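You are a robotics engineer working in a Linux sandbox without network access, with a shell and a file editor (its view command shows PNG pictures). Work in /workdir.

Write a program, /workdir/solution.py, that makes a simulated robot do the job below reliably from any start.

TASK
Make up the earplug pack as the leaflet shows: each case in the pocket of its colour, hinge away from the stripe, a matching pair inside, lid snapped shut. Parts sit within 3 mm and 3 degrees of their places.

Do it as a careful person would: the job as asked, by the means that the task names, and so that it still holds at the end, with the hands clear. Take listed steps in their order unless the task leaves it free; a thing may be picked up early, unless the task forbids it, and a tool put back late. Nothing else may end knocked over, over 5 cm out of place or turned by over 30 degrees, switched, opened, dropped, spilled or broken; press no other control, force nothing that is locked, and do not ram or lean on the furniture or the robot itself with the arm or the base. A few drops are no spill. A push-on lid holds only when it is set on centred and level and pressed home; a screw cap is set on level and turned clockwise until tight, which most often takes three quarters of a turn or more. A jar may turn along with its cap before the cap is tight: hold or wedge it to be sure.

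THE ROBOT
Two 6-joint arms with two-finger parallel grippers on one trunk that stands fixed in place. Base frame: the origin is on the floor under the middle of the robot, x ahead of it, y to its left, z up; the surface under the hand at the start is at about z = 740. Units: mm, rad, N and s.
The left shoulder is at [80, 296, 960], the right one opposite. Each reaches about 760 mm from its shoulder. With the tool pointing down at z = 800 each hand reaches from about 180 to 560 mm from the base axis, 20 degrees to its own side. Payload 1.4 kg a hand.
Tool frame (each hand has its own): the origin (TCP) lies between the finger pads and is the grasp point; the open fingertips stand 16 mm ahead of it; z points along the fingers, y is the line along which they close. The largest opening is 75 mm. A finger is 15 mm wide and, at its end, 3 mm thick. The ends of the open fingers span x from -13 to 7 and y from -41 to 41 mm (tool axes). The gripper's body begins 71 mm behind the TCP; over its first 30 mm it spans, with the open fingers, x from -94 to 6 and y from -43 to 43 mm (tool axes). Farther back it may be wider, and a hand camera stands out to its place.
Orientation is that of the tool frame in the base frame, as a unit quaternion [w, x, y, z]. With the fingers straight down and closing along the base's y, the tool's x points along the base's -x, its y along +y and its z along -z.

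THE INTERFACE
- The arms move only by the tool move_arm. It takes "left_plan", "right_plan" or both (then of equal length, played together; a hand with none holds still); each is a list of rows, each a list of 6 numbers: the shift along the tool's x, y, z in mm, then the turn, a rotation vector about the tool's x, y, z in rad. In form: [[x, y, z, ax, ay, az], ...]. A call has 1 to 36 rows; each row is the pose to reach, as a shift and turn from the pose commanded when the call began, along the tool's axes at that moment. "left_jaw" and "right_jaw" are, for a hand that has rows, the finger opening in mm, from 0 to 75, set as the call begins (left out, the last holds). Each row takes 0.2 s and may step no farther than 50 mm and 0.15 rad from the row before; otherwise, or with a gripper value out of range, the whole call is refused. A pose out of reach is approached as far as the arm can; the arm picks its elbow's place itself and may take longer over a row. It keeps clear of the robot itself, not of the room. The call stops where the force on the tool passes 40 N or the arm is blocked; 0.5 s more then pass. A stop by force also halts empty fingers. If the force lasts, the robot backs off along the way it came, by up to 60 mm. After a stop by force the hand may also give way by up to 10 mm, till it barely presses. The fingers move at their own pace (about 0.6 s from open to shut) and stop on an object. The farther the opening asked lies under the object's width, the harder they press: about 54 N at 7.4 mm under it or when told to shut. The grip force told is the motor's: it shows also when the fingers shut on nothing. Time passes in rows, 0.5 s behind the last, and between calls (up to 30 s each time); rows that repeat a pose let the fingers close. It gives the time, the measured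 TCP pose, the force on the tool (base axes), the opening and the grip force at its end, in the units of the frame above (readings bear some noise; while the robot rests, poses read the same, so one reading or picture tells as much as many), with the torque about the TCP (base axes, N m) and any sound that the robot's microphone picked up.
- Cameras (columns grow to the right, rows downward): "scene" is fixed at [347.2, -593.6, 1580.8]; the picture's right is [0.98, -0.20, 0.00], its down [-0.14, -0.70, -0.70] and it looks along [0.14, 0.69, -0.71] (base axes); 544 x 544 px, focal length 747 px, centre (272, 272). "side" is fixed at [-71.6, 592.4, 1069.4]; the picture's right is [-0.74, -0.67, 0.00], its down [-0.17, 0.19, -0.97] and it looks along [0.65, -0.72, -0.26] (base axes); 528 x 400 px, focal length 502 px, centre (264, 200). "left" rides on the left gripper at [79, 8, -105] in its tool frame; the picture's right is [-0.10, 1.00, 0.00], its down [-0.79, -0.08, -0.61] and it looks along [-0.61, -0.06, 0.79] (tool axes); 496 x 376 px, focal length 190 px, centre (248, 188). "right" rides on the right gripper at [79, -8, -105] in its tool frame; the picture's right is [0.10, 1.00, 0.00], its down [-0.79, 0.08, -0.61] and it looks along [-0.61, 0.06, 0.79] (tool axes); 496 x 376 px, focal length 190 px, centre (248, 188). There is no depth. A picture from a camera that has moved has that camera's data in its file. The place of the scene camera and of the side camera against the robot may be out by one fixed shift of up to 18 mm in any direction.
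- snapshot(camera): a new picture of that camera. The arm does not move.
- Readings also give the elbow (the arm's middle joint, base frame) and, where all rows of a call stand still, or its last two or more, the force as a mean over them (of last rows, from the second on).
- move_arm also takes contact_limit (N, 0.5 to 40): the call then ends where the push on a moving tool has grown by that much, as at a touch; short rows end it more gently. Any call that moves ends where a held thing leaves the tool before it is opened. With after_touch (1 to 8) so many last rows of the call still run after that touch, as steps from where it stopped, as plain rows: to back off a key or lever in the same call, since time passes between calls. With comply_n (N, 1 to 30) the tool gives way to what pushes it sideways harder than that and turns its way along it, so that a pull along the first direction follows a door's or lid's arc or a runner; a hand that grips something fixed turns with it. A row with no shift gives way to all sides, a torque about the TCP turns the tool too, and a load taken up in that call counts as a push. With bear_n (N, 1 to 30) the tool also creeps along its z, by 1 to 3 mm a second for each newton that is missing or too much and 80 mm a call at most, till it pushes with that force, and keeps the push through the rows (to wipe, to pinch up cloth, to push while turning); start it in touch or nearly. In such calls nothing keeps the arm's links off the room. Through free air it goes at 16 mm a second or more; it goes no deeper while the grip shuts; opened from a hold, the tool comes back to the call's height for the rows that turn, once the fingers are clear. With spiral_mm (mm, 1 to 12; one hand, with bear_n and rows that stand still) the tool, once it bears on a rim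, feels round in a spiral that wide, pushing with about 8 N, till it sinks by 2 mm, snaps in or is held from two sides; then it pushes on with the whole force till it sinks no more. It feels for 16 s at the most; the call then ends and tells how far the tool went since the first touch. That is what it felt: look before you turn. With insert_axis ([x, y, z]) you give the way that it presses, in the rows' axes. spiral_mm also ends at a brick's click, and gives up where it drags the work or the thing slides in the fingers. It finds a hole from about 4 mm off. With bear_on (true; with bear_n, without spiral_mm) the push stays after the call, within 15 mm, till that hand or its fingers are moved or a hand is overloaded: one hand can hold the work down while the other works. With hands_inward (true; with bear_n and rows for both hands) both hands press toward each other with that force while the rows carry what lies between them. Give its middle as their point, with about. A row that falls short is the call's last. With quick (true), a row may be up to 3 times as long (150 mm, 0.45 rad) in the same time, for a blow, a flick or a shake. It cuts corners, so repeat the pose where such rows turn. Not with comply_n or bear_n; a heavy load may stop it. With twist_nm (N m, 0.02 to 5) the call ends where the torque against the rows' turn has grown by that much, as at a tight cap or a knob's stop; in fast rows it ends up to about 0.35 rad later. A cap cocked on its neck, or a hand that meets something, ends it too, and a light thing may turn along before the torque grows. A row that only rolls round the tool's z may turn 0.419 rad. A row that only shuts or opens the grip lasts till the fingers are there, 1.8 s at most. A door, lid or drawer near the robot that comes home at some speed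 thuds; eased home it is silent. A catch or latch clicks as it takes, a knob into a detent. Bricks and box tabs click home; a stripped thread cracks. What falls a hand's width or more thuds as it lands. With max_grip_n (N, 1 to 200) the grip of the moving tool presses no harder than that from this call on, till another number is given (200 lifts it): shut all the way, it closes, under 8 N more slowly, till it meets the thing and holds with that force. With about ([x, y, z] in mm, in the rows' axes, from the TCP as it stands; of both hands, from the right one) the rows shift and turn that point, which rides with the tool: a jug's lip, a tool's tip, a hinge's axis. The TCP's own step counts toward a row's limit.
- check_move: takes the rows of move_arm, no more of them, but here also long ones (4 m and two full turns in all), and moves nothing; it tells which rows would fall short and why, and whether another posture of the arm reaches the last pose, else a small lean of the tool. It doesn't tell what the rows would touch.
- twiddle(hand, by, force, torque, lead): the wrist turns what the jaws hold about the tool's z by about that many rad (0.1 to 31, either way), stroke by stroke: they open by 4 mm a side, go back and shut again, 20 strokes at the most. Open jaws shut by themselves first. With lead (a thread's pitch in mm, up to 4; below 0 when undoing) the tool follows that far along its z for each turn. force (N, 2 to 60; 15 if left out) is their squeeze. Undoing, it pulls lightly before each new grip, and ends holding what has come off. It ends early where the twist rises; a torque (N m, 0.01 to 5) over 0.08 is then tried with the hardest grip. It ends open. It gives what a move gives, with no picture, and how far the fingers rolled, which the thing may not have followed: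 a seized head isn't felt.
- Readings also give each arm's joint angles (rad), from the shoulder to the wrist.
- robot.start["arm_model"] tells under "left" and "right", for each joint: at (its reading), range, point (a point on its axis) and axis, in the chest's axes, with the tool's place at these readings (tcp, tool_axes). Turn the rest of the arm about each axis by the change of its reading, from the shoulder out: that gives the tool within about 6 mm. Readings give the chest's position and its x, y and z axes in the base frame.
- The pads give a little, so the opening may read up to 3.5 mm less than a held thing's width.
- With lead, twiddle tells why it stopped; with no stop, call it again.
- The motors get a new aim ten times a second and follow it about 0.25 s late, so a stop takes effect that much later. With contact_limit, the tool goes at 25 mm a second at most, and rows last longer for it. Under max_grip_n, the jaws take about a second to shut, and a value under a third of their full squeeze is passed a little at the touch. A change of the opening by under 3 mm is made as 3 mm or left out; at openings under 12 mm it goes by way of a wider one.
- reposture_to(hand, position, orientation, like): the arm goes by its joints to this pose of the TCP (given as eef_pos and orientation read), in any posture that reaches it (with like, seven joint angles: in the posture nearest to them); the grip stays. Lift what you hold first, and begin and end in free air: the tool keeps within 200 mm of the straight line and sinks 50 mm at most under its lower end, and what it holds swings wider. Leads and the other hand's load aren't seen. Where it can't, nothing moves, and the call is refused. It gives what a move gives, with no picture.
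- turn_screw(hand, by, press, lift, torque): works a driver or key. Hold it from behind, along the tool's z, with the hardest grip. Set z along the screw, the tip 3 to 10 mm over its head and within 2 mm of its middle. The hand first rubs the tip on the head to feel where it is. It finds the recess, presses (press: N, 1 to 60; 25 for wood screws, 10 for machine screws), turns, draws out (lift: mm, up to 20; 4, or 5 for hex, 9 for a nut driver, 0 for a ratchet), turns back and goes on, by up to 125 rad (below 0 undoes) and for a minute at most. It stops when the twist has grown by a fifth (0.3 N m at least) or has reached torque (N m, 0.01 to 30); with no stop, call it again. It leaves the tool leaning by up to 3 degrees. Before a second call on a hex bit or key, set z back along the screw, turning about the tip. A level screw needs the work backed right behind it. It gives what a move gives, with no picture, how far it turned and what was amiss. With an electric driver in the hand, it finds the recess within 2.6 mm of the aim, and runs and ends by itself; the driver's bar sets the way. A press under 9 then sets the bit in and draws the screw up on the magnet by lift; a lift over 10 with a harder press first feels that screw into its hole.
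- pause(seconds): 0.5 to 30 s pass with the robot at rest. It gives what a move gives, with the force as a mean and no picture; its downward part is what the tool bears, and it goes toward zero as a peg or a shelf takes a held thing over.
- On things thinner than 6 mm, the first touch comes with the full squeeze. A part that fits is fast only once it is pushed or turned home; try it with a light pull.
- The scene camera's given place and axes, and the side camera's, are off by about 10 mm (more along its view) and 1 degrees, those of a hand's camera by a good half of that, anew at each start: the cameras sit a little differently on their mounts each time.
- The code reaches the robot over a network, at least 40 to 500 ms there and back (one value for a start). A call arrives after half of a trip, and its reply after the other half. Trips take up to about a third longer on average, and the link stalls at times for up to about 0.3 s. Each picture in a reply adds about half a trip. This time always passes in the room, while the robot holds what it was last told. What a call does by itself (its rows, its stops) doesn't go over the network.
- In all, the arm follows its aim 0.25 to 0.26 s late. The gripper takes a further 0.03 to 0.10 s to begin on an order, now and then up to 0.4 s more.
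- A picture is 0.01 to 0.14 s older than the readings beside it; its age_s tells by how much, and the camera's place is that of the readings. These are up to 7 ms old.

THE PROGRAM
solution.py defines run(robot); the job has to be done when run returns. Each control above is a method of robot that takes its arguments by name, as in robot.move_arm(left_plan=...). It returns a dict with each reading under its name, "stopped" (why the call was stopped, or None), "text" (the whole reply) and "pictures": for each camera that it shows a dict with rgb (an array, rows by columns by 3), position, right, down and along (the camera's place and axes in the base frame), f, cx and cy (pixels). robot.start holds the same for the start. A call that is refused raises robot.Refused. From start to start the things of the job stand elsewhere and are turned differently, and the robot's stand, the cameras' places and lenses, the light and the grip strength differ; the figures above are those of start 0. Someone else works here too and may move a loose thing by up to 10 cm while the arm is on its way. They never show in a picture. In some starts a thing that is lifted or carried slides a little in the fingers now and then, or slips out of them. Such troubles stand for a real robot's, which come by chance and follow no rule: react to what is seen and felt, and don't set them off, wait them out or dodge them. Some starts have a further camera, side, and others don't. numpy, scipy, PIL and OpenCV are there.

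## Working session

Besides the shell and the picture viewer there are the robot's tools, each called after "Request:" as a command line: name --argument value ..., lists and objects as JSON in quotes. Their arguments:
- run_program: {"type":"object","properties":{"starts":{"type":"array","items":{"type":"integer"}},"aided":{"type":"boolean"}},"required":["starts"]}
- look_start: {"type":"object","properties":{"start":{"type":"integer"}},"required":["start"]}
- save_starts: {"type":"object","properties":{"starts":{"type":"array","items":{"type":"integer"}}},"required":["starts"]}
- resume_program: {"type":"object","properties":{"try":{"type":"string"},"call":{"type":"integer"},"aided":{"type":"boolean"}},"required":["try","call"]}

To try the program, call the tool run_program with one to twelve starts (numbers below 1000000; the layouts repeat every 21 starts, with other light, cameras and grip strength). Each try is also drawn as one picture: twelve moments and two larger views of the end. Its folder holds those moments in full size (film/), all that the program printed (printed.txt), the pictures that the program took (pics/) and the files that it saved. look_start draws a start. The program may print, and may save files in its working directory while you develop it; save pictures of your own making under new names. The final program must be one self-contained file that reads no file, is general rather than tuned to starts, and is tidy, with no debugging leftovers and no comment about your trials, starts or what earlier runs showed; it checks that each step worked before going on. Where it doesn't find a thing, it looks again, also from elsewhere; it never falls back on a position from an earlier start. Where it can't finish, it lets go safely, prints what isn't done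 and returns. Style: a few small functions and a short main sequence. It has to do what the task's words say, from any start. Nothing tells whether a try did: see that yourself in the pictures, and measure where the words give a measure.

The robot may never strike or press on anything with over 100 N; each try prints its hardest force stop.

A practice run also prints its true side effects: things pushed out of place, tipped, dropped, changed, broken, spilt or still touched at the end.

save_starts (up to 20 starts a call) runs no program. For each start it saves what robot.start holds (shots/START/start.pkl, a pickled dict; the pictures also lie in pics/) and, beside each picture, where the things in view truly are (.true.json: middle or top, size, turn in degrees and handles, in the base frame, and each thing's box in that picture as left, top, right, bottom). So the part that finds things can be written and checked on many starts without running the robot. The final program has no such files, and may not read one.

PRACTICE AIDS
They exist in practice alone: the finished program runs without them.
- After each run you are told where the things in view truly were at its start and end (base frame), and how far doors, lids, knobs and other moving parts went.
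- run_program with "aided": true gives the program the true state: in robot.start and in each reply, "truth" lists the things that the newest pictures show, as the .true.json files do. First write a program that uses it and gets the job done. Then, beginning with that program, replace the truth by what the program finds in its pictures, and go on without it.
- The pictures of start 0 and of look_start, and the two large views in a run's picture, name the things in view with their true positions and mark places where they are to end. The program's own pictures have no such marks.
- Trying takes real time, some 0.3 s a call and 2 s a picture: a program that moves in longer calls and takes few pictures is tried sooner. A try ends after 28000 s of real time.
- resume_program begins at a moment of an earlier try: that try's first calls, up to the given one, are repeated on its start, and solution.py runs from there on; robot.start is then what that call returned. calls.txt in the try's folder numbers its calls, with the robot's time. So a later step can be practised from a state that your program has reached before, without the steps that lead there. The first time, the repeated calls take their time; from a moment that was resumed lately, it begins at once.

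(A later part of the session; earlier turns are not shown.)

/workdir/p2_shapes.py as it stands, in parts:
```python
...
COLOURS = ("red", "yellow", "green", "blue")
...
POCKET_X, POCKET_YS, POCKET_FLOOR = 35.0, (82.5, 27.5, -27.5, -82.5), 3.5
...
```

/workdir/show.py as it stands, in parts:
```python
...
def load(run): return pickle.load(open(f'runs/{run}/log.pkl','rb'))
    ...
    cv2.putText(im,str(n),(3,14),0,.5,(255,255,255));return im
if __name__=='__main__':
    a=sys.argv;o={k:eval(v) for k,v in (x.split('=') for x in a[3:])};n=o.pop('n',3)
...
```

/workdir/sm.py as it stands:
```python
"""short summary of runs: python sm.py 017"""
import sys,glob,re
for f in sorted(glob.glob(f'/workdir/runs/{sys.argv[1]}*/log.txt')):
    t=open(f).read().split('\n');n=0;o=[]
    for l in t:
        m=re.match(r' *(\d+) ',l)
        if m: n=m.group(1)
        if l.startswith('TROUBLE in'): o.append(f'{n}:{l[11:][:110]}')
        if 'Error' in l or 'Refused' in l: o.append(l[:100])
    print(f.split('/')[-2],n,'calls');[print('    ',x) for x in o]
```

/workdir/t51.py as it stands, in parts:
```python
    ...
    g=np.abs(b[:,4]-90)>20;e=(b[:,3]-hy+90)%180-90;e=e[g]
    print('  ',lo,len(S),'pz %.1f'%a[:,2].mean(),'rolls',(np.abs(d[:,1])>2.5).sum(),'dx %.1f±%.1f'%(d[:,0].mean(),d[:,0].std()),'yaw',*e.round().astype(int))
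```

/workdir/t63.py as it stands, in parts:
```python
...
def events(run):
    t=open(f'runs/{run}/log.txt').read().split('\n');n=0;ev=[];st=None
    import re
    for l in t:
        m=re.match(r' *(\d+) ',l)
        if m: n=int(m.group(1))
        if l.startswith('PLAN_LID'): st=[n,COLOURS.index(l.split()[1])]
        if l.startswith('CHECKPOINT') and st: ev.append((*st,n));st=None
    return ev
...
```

Request:
run_program --starts '[1061,1062,1063,1064,1065,1066,1067,1068,1069,1070]' --aided true

```text
start 1061: the program ran to its end; ended at 1068 s after 662 calls; force stops 0; side effects: none; picture: runs/046_start1061/film.png
truly, at the start (base frame, mm): tinted case middle [535.0, 195.0, 756.0], turned -90.0 degrees; silicone plug middle [438.0, -78.0, 766.0], turned -90.0 degrees; silicone plug middle [438.0, 186.0, 766.0], turned -90.0 degrees; tinted case middle [535.0, -205.0, 756.0], turned -90.0 degrees; silicone plug middle [438.0, 90.0, 766.0], turned -90.0 degrees; silicone plug middle [438.0, -174.0, 766.0], turned -90.0 degrees; tinted case middle [535.0, 265.0, 756.0], turned -90.0 degrees; silicone plug middle [438.0, 138.0, 766.0], turned -90.0 degrees; silicone plug middle [438.0, -30.0, 766.0], turned -90.0 degrees; tinted case middle [535.0, -135.0, 756.0], turned -90.0 degrees; silicone plug middle [438.0, -126.0, 766.0], turned -90.0 degrees; silicone plug middle [438.0, 234.0, 766.0], turned -90.0 degrees; yellow pyjama top middle [479.0, -615.0, 769.0], its own corners (two of the hem, then the upper outer ends) [[417.0, -598.0, 742.0], [446.0, -686.0, 742.0], [477.0, -713.0, 741.0], [436.0, -533.0, 741.0]], the middle of its top edge [579.0, -637.0, 753.0], 21% lying open; yellow case lid middle [571.0, -205.0, 767.0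], turned to 146.3 degrees (shut 0.0, open 170.0); green case lid middle [571.0, 265.0, 767.0], turned to 146.3 degrees (shut 0.0, open 170.0)
truly, at the end (base frame, mm): tinted case middle [545.0, 113.0, 760.0], turned -90.0 degrees; silicone plug middle [544.0, 108.0, 763.0], turned -89.0 degrees; silicone plug middle [545.0, 119.0, 763.0], turned -90.0 degrees; tinted case middle [545.0, 57.0, 760.0], turned -90.0 degrees; silicone plug middle [543.0, 67.0, 763.0], turned -90.0 degrees; silicone plug middle [545.0, 54.0, 763.0], turned -90.0 degrees; tinted case middle [543.0, 4.0, 760.0], turned -90.0 degrees; silicone plug middle [543.0, 10.0, 763.0], turned -89.0 degrees; silicone plug middle [542.0, -2.0, 763.0], turned -89.0 degrees; tinted case middle [545.0, -51.0, 760.0], turned -90.0 degrees; silicone plug middle [546.0, -61.0, 763.0], turned -90.0 degrees; silicone plug middle [545.0, -45.0, 763.0], turned -88.0 degrees; red case lid middle [545.0, 113.0, 770.0], turned to -0.0 degrees (shut 0.0, open 170.0); yellow pyjama top middle [479.0, -615.0, 769.0], its own corners (two of the hem, then the upper outer ends) [[417.0, -598.0, 742.0], [446.0, -686.0, 742.0], [477.0, -713.0, 741.0], [436.0, -533.0, 741.0]], the middle of its top edge [579.0, -637.0, 753.0], 21% lying open; blue case lid middle [545.0, -51.0, 770.0], turned to -0.0 degrees (shut 0.0, open 170.0); yellow case lid middle [545.0, 57.0, 770.0], turned to -0.0 degrees (shut 0.0, open 170.0)
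truly, parts that move: yellow case lid turns from 0 (shut) to 170 (open) degrees: 146.3 at the start, -0 to 148.4 on the way, -0 at the end; green case lid turns from 0 (shut) to 170 (open) degrees: 146.3 at the start, -0 to 148 on the way, -0 at the end; blue case lid turns from 0 (shut) to 170 (open) degrees: 146.3 at the start, -0 to 148.1 on the way, -0 at the end; red case lid turns from 0 (shut) to 170 (open) degrees: 146.3 at the start, -0 to 147.7 on the way, -0 at the end
The red case is done.
The yellow case is done.
The green case is done.
The blue case is done.

start 1062: the program ran to its end; ended at 1047 s after 592 calls; force stops 0; side effects: none; picture: runs/046_start1062/film.png
truly, at the start (base frame, mm): tinted case middle [535.0, 195.0, 756.0], turned -90.0 degrees; silicone plug middle [438.0, -78.0, 766.0], turned -90.0 degrees; silicone plug middle [438.0, 186.0, 766.0], turned -90.0 degrees; tinted case middle [535.0, -205.0, 756.0], turned -90.0 degrees; silicone plug middle [438.0, 90.0, 766.0], turned -90.0 degrees; silicone plug middle [438.0, -174.0, 766.0], turned -90.0 degrees; tinted case middle [535.0, 265.0, 756.0], turned -90.0 degrees; silicone plug middle [438.0, 138.0, 766.0], turned -90.0 degrees; silicone plug middle [438.0, -30.0, 766.0], turned -90.0 degrees; tinted case middle [535.0, -135.0, 756.0], turned -90.0 degrees; silicone plug middle [438.0, -126.0, 766.0], turned -90.0 degrees; silicone plug middle [438.0, 234.0, 766.0], turned -90.0 degrees; yellow pyjama top middle [480.0, -616.0, 768.0], its own corners (two of the hem, then the upper outer ends) [[417.0, -598.0, 742.0], [446.0, -685.0, 742.0], [476.0, -712.0, 741.0], [436.0, -534.0, 741.0]], the middle of its top edge [580.0, -637.0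, 742.0], 20% lying open; green case lid middle [571.0, 265.0, 767.0], turned to 146.3 degrees (shut 0.0, open 170.0); yellow case lid middle [571.0, -205.0, 767.0], turned to 146.3 degrees (shut 0.0, open 170.0)
truly, at the end (base frame, mm): tinted case middle [544.0, 112.0, 760.0], turned -90.0 degrees; silicone plug middle [545.0, 103.0, 763.0], turned -90.0 degrees; silicone plug middle [545.0, 115.0, 763.0], turned -90.0 degrees; tinted case middle [545.0, 57.0, 760.0], turned -90.0 degrees; silicone plug middle [544.0, 62.0, 763.0], turned -87.0 degrees; silicone plug middle [544.0, 47.0, 763.0], turned -90.0 degrees; tinted case middle [543.0, 3.0, 760.0], turned -90.0 degrees; silicone plug middle [544.0, 9.0, 763.0], turned -90.0 degrees; silicone plug middle [543.0, -3.0, 763.0], turned -90.0 degrees; tinted case middle [544.0, -53.0, 760.0], turned -90.0 degrees; silicone plug middle [543.0, -59.0, 763.0], turned -88.0 degrees; silicone plug middle [542.0, -47.0, 763.0], turned -88.0 degrees; yellow pyjama top middle [480.0, -616.0, 768.0], its own corners (two of the hem, then the upper outer ends) [[417.0, -598.0, 742.0], [446.0, -685.0, 742.0], [476.0, -712.0, 741.0], [436.0, -534.0, 741.0]], the middle of its top edge [580.0, -637.0, 742.0], 20% lying open; red case lid middle [544.0, 112.0, 770.0], turned to -0.0 degrees (shut 0.0, open 170.0); yellow case lid middle [544.0, 57.0, 770.0], turned to -0.0 degrees (shut 0.0, open 170.0); blue case lid middle [543.0, -53.0, 770.0], turned to -0.0 degrees (shut 0.0, open 170.0)
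truly, parts that move: green case lid turns from 0 (shut) to 170 (open) degrees: 146.3 at the start, -0 to 147.7 on the way, -0 at the end; yellow case lid turns from 0 (shut) to 170 (open) degrees: 146.3 at the start, -0 to 147.4 on the way, -0 at the end; blue case lid turns from 0 (shut) to 170 (open) degrees: 146.3 at the start, -0 to 147.9 on the way, -0 at the end; red case lid turns from 0 (shut) to 170 (open) degrees: 146.3 at the start, -0 to 147.3 on the way, -0 at the end
The red case is done.
The yellow case is done.
The green case is done.
The blue case is done.

start 1063: the program ran to its end; ended at 1060 s after 576 calls; force stops 0; side effects: none; picture: runs/046_start1063/film.png
truly, at the start (base frame, mm): tinted case middle [535.0, 195.0, 756.0], turned -90.0 degrees; silicone plug middle [438.0, -78.0, 766.0], turned -90.0 degrees; silicone plug middle [438.0, 186.0, 766.0], turned -90.0 degrees; tinted case middle [535.0, -205.0, 756.0], turned -90.0 degrees; silicone plug middle [438.0, 90.0, 766.0], turned -90.0 degrees; silicone plug middle [438.0, -174.0, 766.0], turned -90.0 degrees; tinted case middle [535.0, 265.0, 756.0], turned -90.0 degrees; silicone plug middle [438.0, 138.0, 766.0], turned -90.0 degrees; silicone plug middle [438.0, -30.0, 766.0], turned -90.0 degrees; tinted case middle [535.0, -135.0, 756.0], turned -90.0 degrees; silicone plug middle [438.0, -126.0, 766.0], turned -90.0 degrees; silicone plug middle [438.0, 234.0, 766.0], turned -90.0 degrees; yellow pyjama top middle [480.0, -616.0, 768.0], its own corners (two of the hem, then the upper outer ends) [[417.0, -598.0, 742.0], [446.0, -685.0, 742.0], [476.0, -712.0, 741.0], [436.0, -533.0, 741.0]], the middle of its top edge [580.0, -636.0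, 742.0], 20% lying open; yellow case lid middle [571.0, -205.0, 767.0], turned to 146.3 degrees (shut 0.0, open 170.0)
truly, at the end (base frame, mm): tinted case middle [545.0, 112.0, 760.0], turned -90.0 degrees; silicone plug middle [543.0, 105.0, 763.0], turned -89.0 degrees; silicone plug middle [544.0, 122.0, 763.0], turned -90.0 degrees; tinted case middle [545.0, 57.0, 760.0], turned -90.0 degrees; silicone plug middle [544.0, 63.0, 763.0], turned -88.0 degrees; silicone plug middle [544.0, 47.0, 763.0], turned -90.0 degrees; tinted case middle [543.0, 3.0, 760.0], turned -90.0 degrees; silicone plug middle [542.0, 8.0, 763.0], turned -91.0 degrees; silicone plug middle [542.0, -5.0, 763.0], turned -88.0 degrees; tinted case middle [545.0, -52.0, 760.0], turned -90.0 degrees; silicone plug middle [544.0, -59.0, 763.0], turned -88.0 degrees; silicone plug middle [546.0, -42.0, 763.0], turned -90.0 degrees; red case lid middle [545.0, 112.0, 770.0], turned to -0.0 degrees (shut 0.0, open 170.0); yellow pyjama top middle [480.0, -616.0, 768.0], its own corners (two of the hem, then the upper outer ends) [[417.0, -598.0, 742.0], [446.0, -685.0, 742.0], [476.0, -712.0, 741.0], [436.0, -533.0, 741.0]], the middle of its top edge [580.0, -636.0, 742.0], 20% lying open; yellow case lid middle [545.0, 57.0, 770.0], turned to -0.0 degrees (shut 0.0, open 170.0); earplug board middle [510.0, 30.0, 751.0], turned -90.0 degrees
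truly, parts that move: yellow case lid turns from 0 (shut) to 170 (open) degrees: 146.3 at the start, -0 to 147.4 on the way, -0 at the end; blue case lid turns from 0 (shut) to 170 (open) degrees: 146.3 at the start, -0 to 147.7 on the way, -0 at the end; red case lid turns from 0 (shut) to 170 (open) degrees: 146.3 at the start, -0 to 147.1 on the way, -0 at the end; green case lid turns from 0 (shut) to 170 (open) degrees: 146.3 at the start, -0 to 147.5 on the way, -0 at the end
The red case is done.
The yellow case is done.
The green case is done.
The blue case is done.

start 1064: the program ran to its end; ended at 1009 s after 653 calls; force stops 0; side effects: none; picture: runs/046_start1064/film.png
truly, at the start (base frame, mm): tinted case middle [535.0, 195.0, 756.0], turned -90.0 degrees; silicone plug middle [438.0, -78.0, 766.0], turned -90.0 degrees; silicone plug middle [438.0, 186.0, 766.0], turned -90.0 degrees; tinted case middle [535.0, -205.0, 756.0], turned -90.0 degrees; silicone plug middle [438.0, 90.0, 766.0], turned -90.0 degrees; silicone plug middle [438.0, -174.0, 766.0], turned -90.0 degrees; tinted case middle [535.0, 265.0, 756.0], turned -90.0 degrees; silicone plug middle [438.0, 138.0, 766.0], turned -90.0 degrees; silicone plug middle [438.0, -30.0, 766.0], turned -90.0 degrees; tinted case middle [535.0, -135.0, 756.0], turned -90.0 degrees; silicone plug middle [438.0, -126.0, 766.0], turned -90.0 degrees; silicone plug middle [438.0, 234.0, 766.0], turned -90.0 degrees; blue case lid middle [571.0, -135.0, 767.0], turned to 146.3 degrees (shut 0.0, open 170.0); yellow case lid middle [571.0, -205.0, 767.0], turned to 146.3 degrees (shut 0.0, open 170.0); earplug board middle [510.0, 30.0, 751.0], turned -90.0 degrees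; pack tray middle [540.0, 30.0, 755.0], turned -90.0 degrees
truly, at the end (base frame, mm): tinted case middle [544.0, 112.0, 760.0], turned -90.0 degrees; silicone plug middle [543.0, 106.0, 763.0], turned -85.0 degrees; silicone plug middle [544.0, 118.0, 763.0], turned -92.0 degrees; tinted case middle [544.0, 57.0, 760.0], turned -90.0 degrees; silicone plug middle [544.0, 63.0, 763.0], turned -86.0 degrees; silicone plug middle [542.0, 51.0, 763.0], turned -86.0 degrees; tinted case middle [544.0, 3.0, 760.0], turned -90.0 degrees; silicone plug middle [545.0, 9.0, 763.0], turned -89.0 degrees; silicone plug middle [544.0, -3.0, 763.0], turned -87.0 degrees; tinted case middle [544.0, -52.0, 760.0], turned -90.0 degrees; silicone plug middle [545.0, -58.0, 763.0], turned -87.0 degrees; silicone plug middle [544.0, -46.0, 763.0], turned -88.0 degrees; red case lid middle [544.0, 112.0, 770.0], turned to -0.0 degrees (shut 0.0, open 170.0); yellow pyjama top middle [480.0, -616.0, 768.0], its own corners (two of the hem, then the upper outer ends) [[417.0, -598.0, 742.0], [446.0, -685.0, 742.0], [476.0, -712.0, 741.0], [436.0, -534.0, 741.0]], the middle of its top edge [580.0, -637.0, 742.0], 20% lying open; yellow case lid middle [543.0, 57.0, 770.0], turned to -0.0 degrees (shut 0.0, open 170.0); blue case lid middle [544.0, -52.0, 770.0], turned to -0.0 degrees (shut 0.0, open 170.0)
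truly, parts that move: blue case lid turns from 0 (shut) to 170 (open) degrees: 146.3 at the start, -0 to 147.6 on the way, -0 at the end; yellow case lid turns from 0 (shut) to 170 (open) degrees: 146.3 at the start, -0 to 147.5 on the way, -0 at the end; red case lid turns from 0 (shut) to 170 (open) degrees: 146.3 at the start, -0 to 147.3 on the way, -0 at the end; green case lid turns from 0 (shut) to 170 (open) degrees: 146.3 at the start, -0 to 147.7 on the way, -0 at the end
The red case is done.
The yellow case is done.
The green case is done.
The blue case is done.

start 1065: the program ran to its end; ended at 842 s after 564 calls; force stops 0; side effects: none; picture: runs/046_start1065/film.png
truly, at the start (base frame, mm): tinted case middle [535.0, 245.0, 756.0], turned -90.0 degrees; silicone plug middle [438.0, -28.0, 766.0], turned -90.0 degrees; silicone plug middle [438.0, 236.0, 766.0], turned -90.0 degrees; tinted case middle [535.0, -155.0, 756.0], turned -90.0 degrees; silicone plug middle [438.0, 140.0, 766.0], turned -90.0 degrees; silicone plug middle [438.0, -124.0, 766.0], turned -90.0 degrees; tinted case middle [535.0, 315.0, 756.0], turned -90.0 degrees; silicone plug middle [438.0, 188.0, 766.0], turned -90.0 degrees; silicone plug middle [438.0, 20.0, 766.0], turned -90.0 degrees; tinted case middle [535.0, -85.0, 756.0], turned -90.0 degrees; silicone plug middle [438.0, -76.0, 766.0], turned -90.0 degrees; silicone plug middle [438.0, 284.0, 766.0], turned -90.0 degrees; earplug board middle [510.0, 80.0, 751.0], turned -90.0 degrees; red case lid middle [571.0, 245.0, 767.0], turned to 146.3 degrees (shut 0.0, open 170.0); yellow pyjama top middle [480.0, -566.0, 768.0], its own corners (two of the hem, then the upper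 outer ends) [[417.0, -548.0, 742.0], [446.0, -635.0, 742.0], [476.0, -662.0, 741.0], [436.0, -484.0, 741.0]], the middle of its top edge [580.0, -587.0, 742.0], 20% lying open; pack tray middle [540.0, 80.0, 755.0], turned -90.0 degrees
truly, at the end (base frame, mm): tinted case middle [545.0, 161.0, 760.0], turned -90.0 degrees; silicone plug middle [545.0, 155.0, 763.0], turned -89.0 degrees; silicone plug middle [544.0, 167.0, 763.0], turned -88.0 degrees; tinted case middle [545.0, 107.0, 760.0], turned -90.0 degrees; silicone plug middle [544.0, 113.0, 763.0], turned -87.0 degrees; silicone plug middle [544.0, 101.0, 763.0], turned -86.0 degrees; tinted case middle [545.0, 51.0, 760.0], turned -90.0 degrees; silicone plug middle [545.0, 45.0, 763.0], turned -91.0 degrees; silicone plug middle [543.0, 57.0, 763.0], turned -91.0 degrees; tinted case middle [543.0, -3.0, 760.0], turned -90.0 degrees; silicone plug middle [543.0, -12.0, 763.0], turned -89.0 degrees; silicone plug middle [543.0, 3.0, 763.0], turned -86.0 degrees; red case lid middle [545.0, 161.0, 770.0], turned to -0.0 degrees (shut 0.0, open 170.0); yellow pyjama top middle [480.0, -566.0, 768.0], its own corners (two of the hem, then the upper outer ends) [[417.0, -548.0, 742.0], [446.0, -635.0, 742.0], [476.0, -662.0, 741.0], [436.0, -484.0, 741.0]], the middle of its top edge [580.0, -587.0, 742.0], 20% lying open; yellow case lid middle [545.0, 107.0, 770.0], turned to -0.0 degrees (shut 0.0, open 170.0); earplug board middle [510.0, 80.0, 751.0], turned -90.0 degrees
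truly, parts that move: red case lid turns from 0 (shut) to 170 (open) degrees: 146.3 at the start, -0 to 147.6 on the way, -0 at the end; green case lid turns from 0 (shut) to 170 (open) degrees: 146.3 at the start, -0 to 147.9 on the way, -0 at the end; yellow case lid turns from 0 (shut) to 170 (open) degrees: 146.3 at the start, -0 to 147.8 on the way, -0 at the end; blue case lid turns from 0 (shut) to 170 (open) degrees: 146.3 at the start, -0 to 148 on the way, -0 at the end
The red case is done.
The yellow case is done.
The green case is done.
The blue case is done.

start 1066: the program ran to its end; ended at 990 s after 578 calls; force stops 0; side effects: none; picture: runs/046_start1066/film.png
truly, at the start (base frame, mm): tinted case middle [535.0, 195.0, 756.0], turned -90.0 degrees; silicone plug middle [438.0, -78.0, 766.0], turned -90.0 degrees; silicone plug middle [438.0, 186.0, 766.0], turned -90.0 degrees; tinted case middle [535.0, -205.0, 756.0], turned -90.0 degrees; silicone plug middle [438.0, 90.0, 766.0], turned -90.0 degrees; silicone plug middle [438.0, -174.0, 766.0], turned -90.0 degrees; tinted case middle [535.0, 265.0, 756.0], turned -90.0 degrees; silicone plug middle [438.0, 138.0, 766.0], turned -90.0 degrees; silicone plug middle [438.0, -30.0, 766.0], turned -90.0 degrees; tinted case middle [535.0, -135.0, 756.0], turned -90.0 degrees; silicone plug middle [438.0, -126.0, 766.0], turned -90.0 degrees; silicone plug middle [438.0, 234.0, 766.0], turned -90.0 degrees; yellow pyjama top middle [480.0, -616.0, 768.0], its own corners (two of the hem, then the upper outer ends) [[417.0, -598.0, 742.0], [446.0, -685.0, 742.0], [476.0, -712.0, 741.0], [436.0, -534.0, 741.0]], the middle of its top edge [580.0, -637.0,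 742.0], 20% lying open; yellow case lid middle [571.0, -205.0, 767.0], turned to 146.3 degrees (shut 0.0, open 170.0); folded pyjama top middle [673.0, -431.0, 782.0], turned 76.0 degrees; green case lid middle [571.0, 265.0, 767.0], turned to 146.3 degrees (shut 0.0, open 170.0)
truly, at the end (base frame, mm): tinted case middle [544.0, 112.0, 760.0], turned -90.0 degrees; silicone plug middle [543.0, 106.0, 763.0], turned -90.0 degrees; silicone plug middle [544.0, 118.0, 763.0], turned -90.0 degrees; tinted case middle [545.0, 58.0, 760.0], turned -90.0 degrees; silicone plug middle [544.0, 67.0, 763.0], turned -90.0 degrees; silicone plug middle [543.0, 51.0, 763.0], turned -89.0 degrees; tinted case middle [543.0, 2.0, 760.0], turned -90.0 degrees; silicone plug middle [541.0, 9.0, 763.0], turned -90.0 degrees; silicone plug middle [540.0, -3.0, 763.0], turned -90.0 degrees; tinted case middle [544.0, -52.0, 760.0], turned -90.0 degrees; silicone plug middle [541.0, -62.0, 763.0], turned -90.0 degrees; silicone plug middle [541.0, -46.0, 763.0], turned -89.0 degrees; yellow pyjama top middle [480.0, -616.0, 768.0], its own corners (two of the hem, then the upper outer ends) [[417.0, -598.0, 742.0], [446.0, -685.0, 742.0], [476.0, -712.0, 741.0], [436.0, -534.0, 741.0]], the middle of its top edge [580.0, -637.0, 742.0], 20% lying open; red case lid middle [544.0, 112.0, 770.0], turned to -0.0 degrees (shut 0.0, open 170.0); folded pyjama top middle [673.0, -431.0, 782.0], turned 76.0 degrees; folded pyjama top middle [666.0, -428.0, 761.0], turned 75.0 degrees
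truly, parts that move: yellow case lid turns from 0 (shut) to 170 (open) degrees: 146.3 at the start, -0 to 147.6 on the way, -0 at the end; green case lid turns from 0 (shut) to 170 (open) degrees: 146.3 at the start, -0 to 147.8 on the way, -0 at the end; blue case lid turns from 0 (shut) to 170 (open) degrees: 146.3 at the start, -0 to 147.9 on the way, -0 at the end; red case lid turns from 0 (shut) to 170 (open) degrees: 146.3 at the start, -0 to 147.3 on the way, -0 at the end
The red case is done.
The yellow case is done.
The green case is done.
The blue case is done.

start 1067: the program ran to its end; ended at 802 s after 534 calls; force stops 0; side effects: none; picture: runs/046_start1067/film.png
truly, at the start (base frame, mm): tinted case middle [535.0, 195.0, 756.0], turned -90.0 degrees; silicone plug middle [438.0, -78.0, 766.0], turned -90.0 degrees; silicone plug middle [438.0, 186.0, 766.0], turned -90.0 degrees; tinted case middle [535.0, -205.0, 756.0], turned -90.0 degrees; silicone plug middle [438.0, 90.0, 766.0], turned -90.0 degrees; silicone plug middle [438.0, -174.0, 766.0], turned -90.0 degrees; tinted case middle [535.0, 265.0, 756.0], turned -90.0 degrees; silicone plug middle [438.0, 138.0, 766.0], turned -90.0 degrees; silicone plug middle [438.0, -30.0, 766.0], turned -90.0 degrees; tinted case middle [535.0, -135.0, 756.0], turned -90.0 degrees; silicone plug middle [438.0, -126.0, 766.0], turned -90.0 degrees; silicone plug middle [438.0, 234.0, 766.0], turned -90.0 degrees; blue case lid middle [571.0, -135.0, 767.0], turned to 146.3 degrees (shut 0.0, open 170.0); yellow case lid middle [571.0, -205.0, 767.0], turned to 146.3 degrees (shut 0.0, open 170.0); earplug board middle [510.0, 30.0, 751.0], turned -90.0 degrees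; pack tray middle [540.0, 30.0, 755.0], turned -90.0 degrees
truly, at the end (base frame, mm): tinted case middle [544.0, 112.0, 760.0], turned -90.0 degrees; silicone plug middle [542.0, 105.0, 763.0], turned -88.0 degrees; silicone plug middle [544.0, 117.0, 763.0], turned -89.0 degrees; tinted case middle [545.0, 57.0, 760.0], turned -90.0 degrees; silicone plug middle [544.0, 63.0, 763.0], turned -90.0 degrees; silicone plug middle [544.0, 51.0, 763.0], turned -88.0 degrees; tinted case middle [543.0, 2.0, 760.0], turned -90.0 degrees; silicone plug middle [541.0, 9.0, 763.0], turned -88.0 degrees; silicone plug middle [542.0, -7.0, 763.0], turned -89.0 degrees; tinted case middle [545.0, -51.0, 760.0], turned -90.0 degrees; silicone plug middle [543.0, -57.0, 763.0], turned -90.0 degrees; silicone plug middle [544.0, -46.0, 763.0], turned -90.0 degrees; red case lid middle [544.0, 112.0, 770.0], turned to -0.0 degrees (shut 0.0, open 170.0); yellow pyjama top middle [480.0, -616.0, 768.0], its own corners (two of the hem, then the upper outer ends) [[417.0, -598.0, 742.0], [446.0, -686.0, 742.0], [476.0, -713.0, 741.0], [437.0, -532.0, 741.0]], the middle of its top edge [581.0, -636.0, 742.0], 21% lying open; folded pyjama top middle [648.0, -451.0, 782.0], turned 72.0 degrees; yellow case lid middle [544.0, 57.0, 770.0], turned to -0.0 degrees (shut 0.0, open 170.0)
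truly, parts that move: blue case lid turns from 0 (shut) to 170 (open) degrees: 146.3 at the start, -0 to 147.5 on the way, -0 at the end; yellow case lid turns from 0 (shut) to 170 (open) degrees: 146.3 at the start, -0 to 147.2 on the way, -0 at the end; red case lid turns from 0 (shut) to 170 (open) degrees: 146.3 at the start, -0 to 147 on the way, -0 at the end; green case lid turns from 0 (shut) to 170 (open) degrees: 146.3 at the start, -0 to 147.3 on the way, -0 at the end
The red case is done.
The yellow case is done.
The green case is done.
The blue case is done.

start 1068: the program ran to its end; ended at 874 s after 518 calls; force stops 0; side effects: none; picture: runs/046_start1068/film.png
truly, at the start (base frame, mm): tinted case middle [535.0, 245.0, 756.0], turned -90.0 degrees; silicone plug middle [438.0, -28.0, 766.0], turned -90.0 degrees; silicone plug middle [438.0, 236.0, 766.0], turned -90.0 degrees; tinted case middle [535.0, -155.0, 756.0], turned -90.0 degrees; silicone plug middle [438.0, 140.0, 766.0], turned -90.0 degrees; silicone plug middle [438.0, -124.0, 766.0], turned -90.0 degrees; tinted case middle [535.0, 315.0, 756.0], turned -90.0 degrees; silicone plug middle [438.0, 188.0, 766.0], turned -90.0 degrees; silicone plug middle [438.0, 20.0, 766.0], turned -90.0 degrees; tinted case middle [535.0, -85.0, 756.0], turned -90.0 degrees; silicone plug middle [438.0, -76.0, 766.0], turned -90.0 degrees; silicone plug middle [438.0, 284.0, 766.0], turned -90.0 degrees; blue case lid middle [571.0, -85.0, 767.0], turned to 146.3 degrees (shut 0.0, open 170.0); yellow case lid middle [571.0, -155.0, 767.0], turned to 146.3 degrees (shut 0.0, open 170.0); earplug board middle [510.0, 80.0, 751.0], turned -90.0 degrees;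 pack tray middle [540.0, 80.0, 755.0], turned -90.0 degrees
truly, at the end (base frame, mm): tinted case middle [545.0, 162.0, 760.0], turned -90.0 degrees; silicone plug middle [543.0, 156.0, 763.0], turned -89.0 degrees; silicone plug middle [544.0, 167.0, 763.0], turned -90.0 degrees; tinted case middle [545.0, 106.0, 760.0], turned -90.0 degrees; silicone plug middle [544.0, 113.0, 763.0], turned -88.0 degrees; silicone plug middle [544.0, 101.0, 763.0], turned -90.0 degrees; tinted case middle [545.0, 52.0, 760.0], turned -90.0 degrees; silicone plug middle [545.0, 57.0, 763.0], turned -89.0 degrees; silicone plug middle [543.0, 45.0, 763.0], turned -88.0 degrees; tinted case middle [543.0, -4.0, 760.0], turned -90.0 degrees; silicone plug middle [542.0, -10.0, 763.0], turned -89.0 degrees; silicone plug middle [544.0, 2.0, 763.0], turned -89.0 degrees; red case lid middle [544.0, 162.0, 770.0], turned to -0.0 degrees (shut 0.0, open 170.0); yellow pyjama top middle [479.0, -566.0, 769.0], its own corners (two of the hem, then the upper outer ends) [[417.0, -548.0, 742.0], [445.0, -636.0, 742.0], [476.0, -663.0, 741.0], [436.0, -483.0, 741.0]], the middle of its top edge [579.0, -588.0, 754.0], 20% lying open; yellow case lid middle [545.0, 106.0, 770.0], turned to -0.0 degrees (shut 0.0, open 170.0); earplug board middle [510.0, 80.0, 751.0], turned -90.0 degrees
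truly, parts that move: blue case lid turns from 0 (shut) to 170 (open) degrees: 146.3 at the start, -0 to 147.6 on the way, -0 at the end; yellow case lid turns from 0 (shut) to 170 (open) degrees: 146.3 at the start, -0 to 147.6 on the way, -0 at the end; red case lid turns from 0 (shut) to 170 (open) degrees: 146.3 at the start, -0 to 147.2 on the way, -0 at the end; green case lid turns from 0 (shut) to 170 (open) degrees: 146.3 at the start, -0 to 147.6 on the way, -0 at the end
The red case is done.
The yellow case is done.
The green case is done.
The blue case is done.

start 1069: the program ran to its end; ended at 876 s after 524 calls; force stops 0; side effects: none; picture: runs/046_start1069/film.png
truly, at the start (base frame, mm): tinted case middle [535.0, 195.0, 756.0], turned -90.0 degrees; silicone plug middle [438.0, -78.0, 766.0], turned -90.0 degrees; silicone plug middle [438.0, 186.0, 766.0], turned -90.0 degrees; tinted case middle [535.0, -205.0, 756.0], turned -90.0 degrees; silicone plug middle [438.0, 90.0, 766.0], turned -90.0 degrees; silicone plug middle [438.0, -174.0, 766.0], turned -90.0 degrees; tinted case middle [535.0, 265.0, 756.0], turned -90.0 degrees; silicone plug middle [438.0, 138.0, 766.0], turned -90.0 degrees; silicone plug middle [438.0, -30.0, 766.0], turned -90.0 degrees; tinted case middle [535.0, -135.0, 756.0], turned -90.0 degrees; silicone plug middle [438.0, -126.0, 766.0], turned -90.0 degrees; silicone plug middle [438.0, 234.0, 766.0], turned -90.0 degrees; earplug board middle [510.0, 30.0, 751.0], turned -90.0 degrees; blue case lid middle [571.0, -135.0, 767.0], turned to 146.3 degrees (shut 0.0, open 170.0); pack tray middle [540.0, 30.0, 755.0], turned -90.0 degrees; yellow case lid middle [571.0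, -205.0, 767.0], turned to 146.3 degrees (shut 0.0, open 170.0)
truly, at the end (base frame, mm): tinted case middle [545.0, 112.0, 760.0], turned -90.0 degrees; silicone plug middle [545.0, 107.0, 763.0], turned -90.0 degrees; silicone plug middle [544.0, 118.0, 763.0], turned -89.0 degrees; tinted case middle [545.0, 57.0, 760.0], turned -90.0 degrees; silicone plug middle [544.0, 63.0, 763.0], turned -91.0 degrees; silicone plug middle [543.0, 50.0, 763.0], turned -92.0 degrees; tinted case middle [544.0, 2.0, 760.0], turned -90.0 degrees; silicone plug middle [543.0, 8.0, 763.0], turned -89.0 degrees; silicone plug middle [543.0, -4.0, 763.0], turned -86.0 degrees; tinted case middle [545.0, -51.0, 760.0], turned -90.0 degrees; silicone plug middle [543.0, -58.0, 763.0], turned -86.0 degrees; silicone plug middle [542.0, -46.0, 763.0], turned -89.0 degrees; red case lid middle [545.0, 112.0, 770.0], turned to -0.0 degrees (shut 0.0, open 170.0); blue case lid middle [545.0, -51.0, 770.0], turned to -0.0 degrees (shut 0.0, open 170.0); yellow pyjama top middle [480.0, -616.0, 768.0], its own corners (two of the hem, then the upper outer ends) [[417.0, -598.0, 742.0], [446.0, -685.0, 742.0], [476.0, -712.0, 741.0], [436.0, -533.0, 741.0]], the middle of its top edge [580.0, -636.0, 742.0], 20% lying open; yellow case lid middle [545.0, 57.0, 770.0], turned to -0.0 degrees (shut 0.0, open 170.0)
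truly, parts that move: blue case lid turns from 0 (shut) to 170 (open) degrees: 146.3 at the start, -0 to 148.1 on the way, -0 at the end; yellow case lid turns from 0 (shut) to 170 (open) degrees: 146.3 at the start, -0 to 147.3 on the way, -0 at the end; red case lid turns from 0 (shut) to 170 (open) degrees: 146.3 at the start, -0 to 147.2 on the way, -0 at the end; green case lid turns from 0 (shut) to 170 (open) degrees: 146.3 at the start, -0 to 147.5 on the way, -0 at the end
The red case is done.
The yellow case is done.
The green case is done.
The blue case is done.

start 1070: the program ran to its end; ended at 825 s after 544 calls; force stops 0; side effects: none; picture: runs/046_start1070/film.png
truly, at the start (base frame, mm): tinted case middle [535.0, 195.0, 756.0], turned -90.0 degrees; silicone plug middle [438.0, -78.0, 766.0], turned -90.0 degrees; silicone plug middle [438.0, 186.0, 766.0], turned -90.0 degrees; tinted case middle [535.0, -205.0, 756.0], turned -90.0 degrees; silicone plug middle [438.0, 90.0, 766.0], turned -90.0 degrees; silicone plug middle [438.0, -174.0, 766.0], turned -90.0 degrees; tinted case middle [535.0, 265.0, 756.0], turned -90.0 degrees; silicone plug middle [438.0, 138.0, 766.0], turned -90.0 degrees; silicone plug middle [438.0, -30.0, 766.0], turned -90.0 degrees; tinted case middle [535.0, -135.0, 756.0], turned -90.0 degrees; silicone plug middle [438.0, -126.0, 766.0], turned -90.0 degrees; silicone plug middle [438.0, 234.0, 766.0], turned -90.0 degrees; earplug board middle [510.0, 30.0, 751.0], turned -90.0 degrees; blue case lid middle [571.0, -135.0, 767.0], turned to 146.3 degrees (shut 0.0, open 170.0); pack tray middle [540.0, 30.0, 755.0], turned -90.0 degrees; yellow case lid middle [571.0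, -205.0, 767.0], turned to 146.3 degrees (shut 0.0, open 170.0)
truly, at the end (base frame, mm): tinted case middle [544.0, 112.0, 760.0], turned -90.0 degrees; silicone plug middle [543.0, 106.0, 763.0], turned -89.0 degrees; silicone plug middle [545.0, 118.0, 763.0], turned -90.0 degrees; tinted case middle [545.0, 57.0, 760.0], turned -90.0 degrees; silicone plug middle [544.0, 62.0, 763.0], turned -91.0 degrees; silicone plug middle [544.0, 51.0, 763.0], turned -91.0 degrees; tinted case middle [543.0, 3.0, 760.0], turned -90.0 degrees; silicone plug middle [543.0, 8.0, 763.0], turned -86.0 degrees; silicone plug middle [541.0, -7.0, 763.0], turned -90.0 degrees; tinted case middle [545.0, -52.0, 760.0], turned -90.0 degrees; silicone plug middle [544.0, -58.0, 763.0], turned -91.0 degrees; silicone plug middle [545.0, -46.0, 763.0], turned -90.0 degrees; red case lid middle [544.0, 112.0, 770.0], turned to -0.0 degrees (shut 0.0, open 170.0); yellow pyjama top middle [480.0, -616.0, 768.0], its own corners (two of the hem, then the upper outer ends) [[417.0, -598.0, 742.0], [446.0, -685.0, 742.0], [476.0, -712.0, 741.0], [436.0, -534.0, 741.0]], the middle of its top edge [580.0, -637.0, 742.0], 20% lying open; yellow case lid middle [545.0, 57.0, 770.0], turned to -0.0 degrees (shut 0.0, open 170.0); blue case lid middle [545.0, -52.0, 770.0], turned to -0.0 degrees (shut 0.0, open 170.0)
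truly, parts that move: blue case lid turns from 0 (shut) to 170 (open) degrees: 146.3 at the start, -0 to 147.5 on the way, -0 at the end; yellow case lid turns from 0 (shut) to 170 (open) degrees: 146.3 at the start, -0 to 147.2 on the way, -0 at the end; red case lid turns from 0 (shut) to 170 (open) degrees: 146.3 at the start, -0 to 147.1 on the way, -0 at the end; green case lid turns from 0 (shut) to 170 (open) degrees: 146.3 at the start, -0 to 147.5 on the way, -0 at the end
The red case is done.
The yellow case is done.
The green case is done.
The blue case is done.
```

```bash
cd /workdir; python sm.py 046; cat > t67.py <<'E'
"""state of every case at: release (fill), and the end; and the lid's pieces"""
from show import *
import re
def snap(T,B):
    out={}
    for u in T or []:
        if u['name']=='pack tray': out['tray']=np.r_[np.subtract(u['centre'],B)[:2]-[30,0],u['yaw']+90]
    for c in [u for u in T or [] if u['name']=='tinted case']:
        cb=np.array(c['centre'])-B
        if abs(cb[0]-35)>4 or abs(cb[1])>90: continue
        k=3-int(round((cb[1]+82.5)/55));o=np.array([35,POCKET_YS[k]])
        ps=sorted(([*(np.subtract(u['centre'],B)[:2]-o),(u['yaw']+180)%180-90,u['tilt']] for u in T if u['name']=='silicone plug' and np.abs(np.subtract(u['centre'],c['centre'])[:2]).max()<15 and u['centre'][2]-c['centre'][2]<4.5),key=lambda p:-p[1])
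        ps=[[p[0],p[1],(p[2]+180)%180-90,p[3]] for p in ps]
        out['c',k]=np.r_[cb[:2]-o,c['yaw']+90]
        if len(ps)==2: out[k]=np.array(ps,float)
    return out
def course(run):
    L=load(run);B=[np.array(u['centre']) for d in L for u in d.get('truth') or [] if u['name']=='earplug board'][0]
    return [(d.get('look') or d['n'],d.get('peek'),snap(d['truth'],B),d['tips']) for d in L if 'look' in d or 'peek' in d]
def marks(run):
    n=0;o=[]
    for l in open(f'runs/{run}/log.txt'):
        m=re.match(r' *(\d+) ',l)
        if m: n=int(m.group(1))
        if l[0].isupper(): o.append((n,l.split()))
    return o
def runs(pres): return [f.split('/')[-2] for p in pres for f in sorted(glob.glob(f'runs/{p}*/log.pkl'))]
fmt=lambda P:' '.join('(%2d %4.1f %2d%s)'%(p[0],p[1],p[2],' r%d'%p[3] if p[3]>5 else '') for p in P)
if __name__=='__main__':
  A=[];Z=[]
  for run in runs(sys.argv[1:]):
    C=course(run);M=marks(run);first=[n for n,w in M if w[0]=='PLAN_LID'][0];ok=True
    for k in range(4):
        n0=[n for n,w in M if w[0]=='LET_GO' and w[2:4]==[COLOURS[k],'pair']][-1]
        tp=[t for n,_,s,t in C if n<=n0][-1];h=[s for n,_,s,t in C if n<=n0][-1]
        a=[s for n,_,s,t in C if n>n0 and k in s][0];b=[s for n,_,s,t in C if n<=first and k in s][-1];e=[s for n,_,s,t in C if k in s][-1]
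        err=np.hypot(e[k][:,0]-e['c',k][0],e[k][:,1]-e['c',k][1]-[6.75,-6.75]);bad=(err>3)|(np.abs(e[k][:,2])>3.4);ok&=not bad.any()
        A.append([a[k],b[k],e[k]]);Z.append([a['c',k],b['c',k],e['c',k]])
        print(run[-4:],k,'z%.1f r%4.1f'%(tp[2,3],np.degrees(tp[2,1])),fmt(a[k]),'|',fmt(b[k]) if (a[k]!=b[k]).any() else '=','|',fmt(e[k]),'c',a['c',k][:2],e['c',k][:2],'BAD' if bad.any() else '')
  A=np.array(A);Z=np.array(Z)
  for i,t in enumerate(('release','before lids','end')): print(t,'x %.1f±%.1f'%(A[:,i,:,0].mean(),A[:,i,:,0].std()),'y',A[:,i,:,1].mean(0),A[:,i,:,1].std(0),'yaw %.1f±%.1f'%(A[:,i,:,2].mean(),A[:,i,:,2].std()),'rolled',(A[:,i,:,3]>20).sum(),'case',Z[:,i].mean(0),Z[:,i].std(0))
E
python t67.py 046
```

```text
046_start1061 662 calls
     45:pick the yellow case isn't where it was
046_start1062 592 calls
     497:shut_case the yellow case isn't shut in its pocket
046_start1063 576 calls
046_start1064 653 calls
     408:put the green pair doesn't go down into its place
046_start1065 564 calls
     317:pick the green pair isn't where it was
046_start1066 578 calls
046_start1067 534 calls
046_start1068 518 calls
046_start1069 524 calls
     90:pick the blue case isn't where it was
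046_start1070 544 calls
1061 0 z16.9 r 0.2 (-1  7.5 -90) (-3 -3.5 -90) | = | ( 0  6.5 -90) (-1 -4.5 -89) c [-1.   1.5] [0.  0.5] BAD
1061 1 z17.3 r-0.0 (-3 10.5 -90) (-1 -8.5 -89 r45) | = | (-2  9.5 -90) ( 0 -3.5 -90) c [-1.   0.5] [ 0.  -0.5] BAD
1061 2 z16.5 r 0.2 (-2  7.5 -90) (-3 -3.5 -90) | = | (-2  7.5 -89) (-3 -4.5 -89) c [-2.   1.5] [-2.   1.5] BAD
1061 3 z16.8 r 0.1 (-2  6.5 -90) (-1 -4.5 -90) | = | ( 0  7.5 -88) ( 1 -8.5 -90 r45) c [-1.   0.5] [0.  1.5] BAD
1062 0 z16.9 r-0.1 (-2  8.5 89 r45) ( 0 -5.5 89) | = | ( 0  2.5 -90) ( 0 -9.5 -90 r33) c [-1.  -0.5] [-1.  -0.5] BAD
1062 1 z15.9 r 0.3 (-2  6.5 -90) (-2 -5.5 89) | = | (-1  4.5 -87) (-1 -10.5 -90 r45) c [-1.   0.5] [ 0.  -0.5] BAD
1062 2 z16.5 r 0.1 (-1  6.5 -90) (-1 -4.5 -90) | = | (-1  6.5 -90) (-2 -5.5 -90) c [-1.   0.5] [-2.   0.5] BAD
1062 3 z15.3 r-0.2 (-3  5.5 -89) (-1 -5.5 -90) | = | (-3  5.5 -88) (-2 -6.5 -88) c [-1.   0.5] [-1.  -0.5] BAD
1063 0 z17.3 r 0.0 (-3  5.5 89) (-3 -6.5 -90) | = | (-1  9.5 -90 r45) (-2 -7.5 -89) c [-2.   0.5] [ 0.  -0.5] BAD
1063 1 z17.1 r 0.2 (-3  6.5 -90) (-2 -5.5 89) | = | (-1  5.5 -88) (-1 -10.5 -90 r45) c [-2.   0.5] [ 0.  -0.5] BAD
1063 2 z15.8 r-0.4 (-2  5.5 -90) (-2 -6.5 -89) | = | (-3  5.5 89) (-3 -7.5 -88) c [0.  0.5] [-2.   0.5] BAD
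1063 3 z17.0 r-0.0 ( 0  5.5 -90) (-2 -5.5 89) | = | ( 1 10.5 -90 r45) (-1 -6.5 -88) c [-1.   0.5] [0.  0.5] BAD
1064 0 z15.9 r 0.3 (-1  5.5 -90) (-2 -5.5 -90) | (-1  5.5 -90) (-2 -6.5 -88) | (-1  5.5 88) (-2 -6.5 -85) c [-1.  -0.5] [-1.  -0.5] BAD
1064 1 z16.4 r 0.1 (-1  5.5 -90) (-2 -6.5 -90) | (-1  5.5 -89) (-2 -6.5 -88) | (-1  5.5 -86) (-3 -6.5 -86) c [-1.  -0.5] [-1.  -0.5] BAD
1064 2 z16.5 r-0.4 ( 0  6.5 -90) (-1 -5.5 -90) | = | ( 0  6.5 -89) (-1 -5.5 -87) c [-1.   0.5] [-1.   0.5] BAD
1064 3 z16.5 r-0.3 (-2  5.5 -90) (-1 -6.5 89) | = | (-1  6.5 -88) ( 0 -5.5 -87) c [-1.  -0.5] [-1.   0.5] BAD
1065 0 z16.4 r 0.0 (-1  5.5 -89) (-1 -5.5 89) | = | (-1  4.5 -88) ( 0 -7.5 -89) c [0.  0.5] [ 0.  -1.5] BAD
1065 1 z16.6 r 0.2 (-3  5.5 -90) (-2 -5.5 -90) | (-2  5.5 -90) (-2 -5.5 -90) | (-1  5.5 -87) (-1 -6.5 -86) c [-1.   0.5] [ 0.  -0.5] BAD
1065 2 z17.0 r 0.0 (-2  5.5 -90 r45) (-1 -6.5 -90 r45) | = | (-2  4.5 89 r45) ( 0 -7.5 89 r45) c [ 0.  -0.5] [ 0.  -1.5] BAD
1065 3 z16.1 r 0.1 (-2  6.5 -90) (-2 -5.5 -90) | = | (-2  5.5 -86) (-2 -9.5 -89 r45) c [-2.  -0.5] [-2.  -0.5] BAD
1066 0 z15.7 r 0.5 (-1  5.5 -90) (-2 -5.5 -90) | = | (-1  5.5 -90) (-2 -6.5 -90) c [-1.  -0.5] [-1.  -0.5] BAD
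1066 1 z16.7 r 0.0 (-1  5.5 -90) (-2 -5.5 -90) | = | (-1  9.5 -90 r45) (-2 -6.5 -89) c [0.  0.5] [0.  0.5] BAD
1066 2 z15.4 r 0.4 (-2  6.5 89) (-2 -4.5 89) | = | (-4  6.5 -90) (-5 -5.5 -90) c [ 1.  -0.5] [-2.  -0.5] BAD
1066 3 z16.0 r-0.2 (-2  5.5 -89) (-1 -5.5 -89) | = | (-4  6.5 -89) (-4 -9.5 -90 r45) c [ 1.  -0.5] [-1.   0.5] BAD
1067 0 z16.8 r 0.1 (-1  5.5 -90) (-2 -6.5 -89) | = | (-1  4.5 -89) (-3 -7.5 -88) c [0.  0.5] [-1.  -0.5] BAD
1067 1 z16.9 r 0.4 (-2  6.5 -90) (-2 -5.5 -90) | = | (-1  5.5 -90) (-1 -6.5 -88) c [-2.   0.5] [ 0.  -0.5] BAD
1067 2 z16.2 r-0.0 (-4  6.5 -90) (-3 -5.5 -90) | = | (-4  6.5 -88) (-3 -9.5 -89 r45) c [-2.  -0.5] [-2.  -0.5] BAD
1067 3 z15.9 r-0.1 (-1  6.5 -90) (-3 -4.5 -90) | = | (-1  6.5 -90) (-2 -4.5 -90) c [-1.   0.5] [0.  1.5] BAD
1068 0 z17.0 r-0.1 (-1  5.5 -90) (-3 -5.5 -90) | = | (-1  4.5 -90) (-2 -6.5 -89) c [-1.   0.5] [ 0.  -0.5] BAD
1068 1 z17.0 r-0.1 (-3  6.5 -88) (-3 -5.5 -89) | = | (-1  5.5 -88) (-1 -6.5 -90) c [-2.  -0.5] [ 0.  -1.5] BAD
1068 2 z16.4 r 0.0 (-1  5.5 -90) (-3 -5.5 -90) | = | ( 0  4.5 -89) (-2 -7.5 -88) c [-2.   0.5] [ 0.  -0.5] BAD
1068 3 z16.8 r-0.2 (-1  4.5 -90) (-2 -6.5 -90) | = | (-1  4.5 -89) (-3 -7.5 -89) c [-2.  -1.5] [-2.  -1.5] BAD
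1069 0 z16.5 r 0.2 (-3  6.5 -89) (-1 -4.5 -90) | = | (-1  5.5 -89) ( 0 -5.5 -90) c [-1.   0.5] [ 0.  -0.5] BAD
1069 1 z17.1 r 0.1 (-3  5.5 89) (-4 -7.5 88) | = | (-1  5.5 89) (-2 -7.5 88) c [-1.  -0.5] [ 0.  -0.5] BAD
1069 2 z15.7 r 0.1 (-3  6.5 -90) (-3 -5.5 -90) | = | (-2  5.5 -89) (-2 -6.5 -86) c [-1.   0.5] [-1.  -0.5] BAD
1069 3 z16.8 r-0.3 (-3  5.5 -90) (-2 -7.5 -90) | = | (-3  6.5 -89) (-2 -5.5 -86) c [ 0.  -0.5] [0.  1.5] BAD
1070 0 z17.1 r 0.1 (-1  6.5 88) (-3 -5.5 -90) | = | ( 0  5.5 -90) (-2 -6.5 -89) c [-1.   0.5] [-1.  -0.5] BAD
1070 1 z16.4 r 0.3 (-3  6.5 -90) (-2 -5.5 -90) | = | (-1  4.5 89) (-1 -6.5 89) c [-2.   0.5] [ 0.  -0.5] BAD
1070 2 z16.3 r-0.2 (-2  6.5 -90) (-3 -4.5 89) | = | (-2  5.5 -86) (-4 -9.5 -90 r45) c [-1.   0.5] [-2.   0.5] BAD
1070 3 z17.0 r 0.3 (-2  5.5 -90) (-2 -6.5 -90) | = | ( 0  6.5 -90) (-1 -5.5 89) c [-2.   0.5] [0.  0.5] BAD
release x -2.0±0.9 y [ 6.17 -5.62] [1.01 0.98] yaw -58.6±67.9 rolled 4 case [-1.02  0.17 -0.03] [0.79 0.61 0.42]
before lids x -1.9±0.9 y [ 6.17 -5.65] [1.01 0.99] yaw -58.5±67.9 rolled 4 case [-1.02  0.17 -0.03] [0.79 0.61 0.42]
end x -1.5±1.2 y [ 6.   -6.92] [1.57 1.66] yaw -68.8±56.1 rolled 13 case [-0.68 -0.15  0.  ] [0.79 0.79 0.  ]
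```

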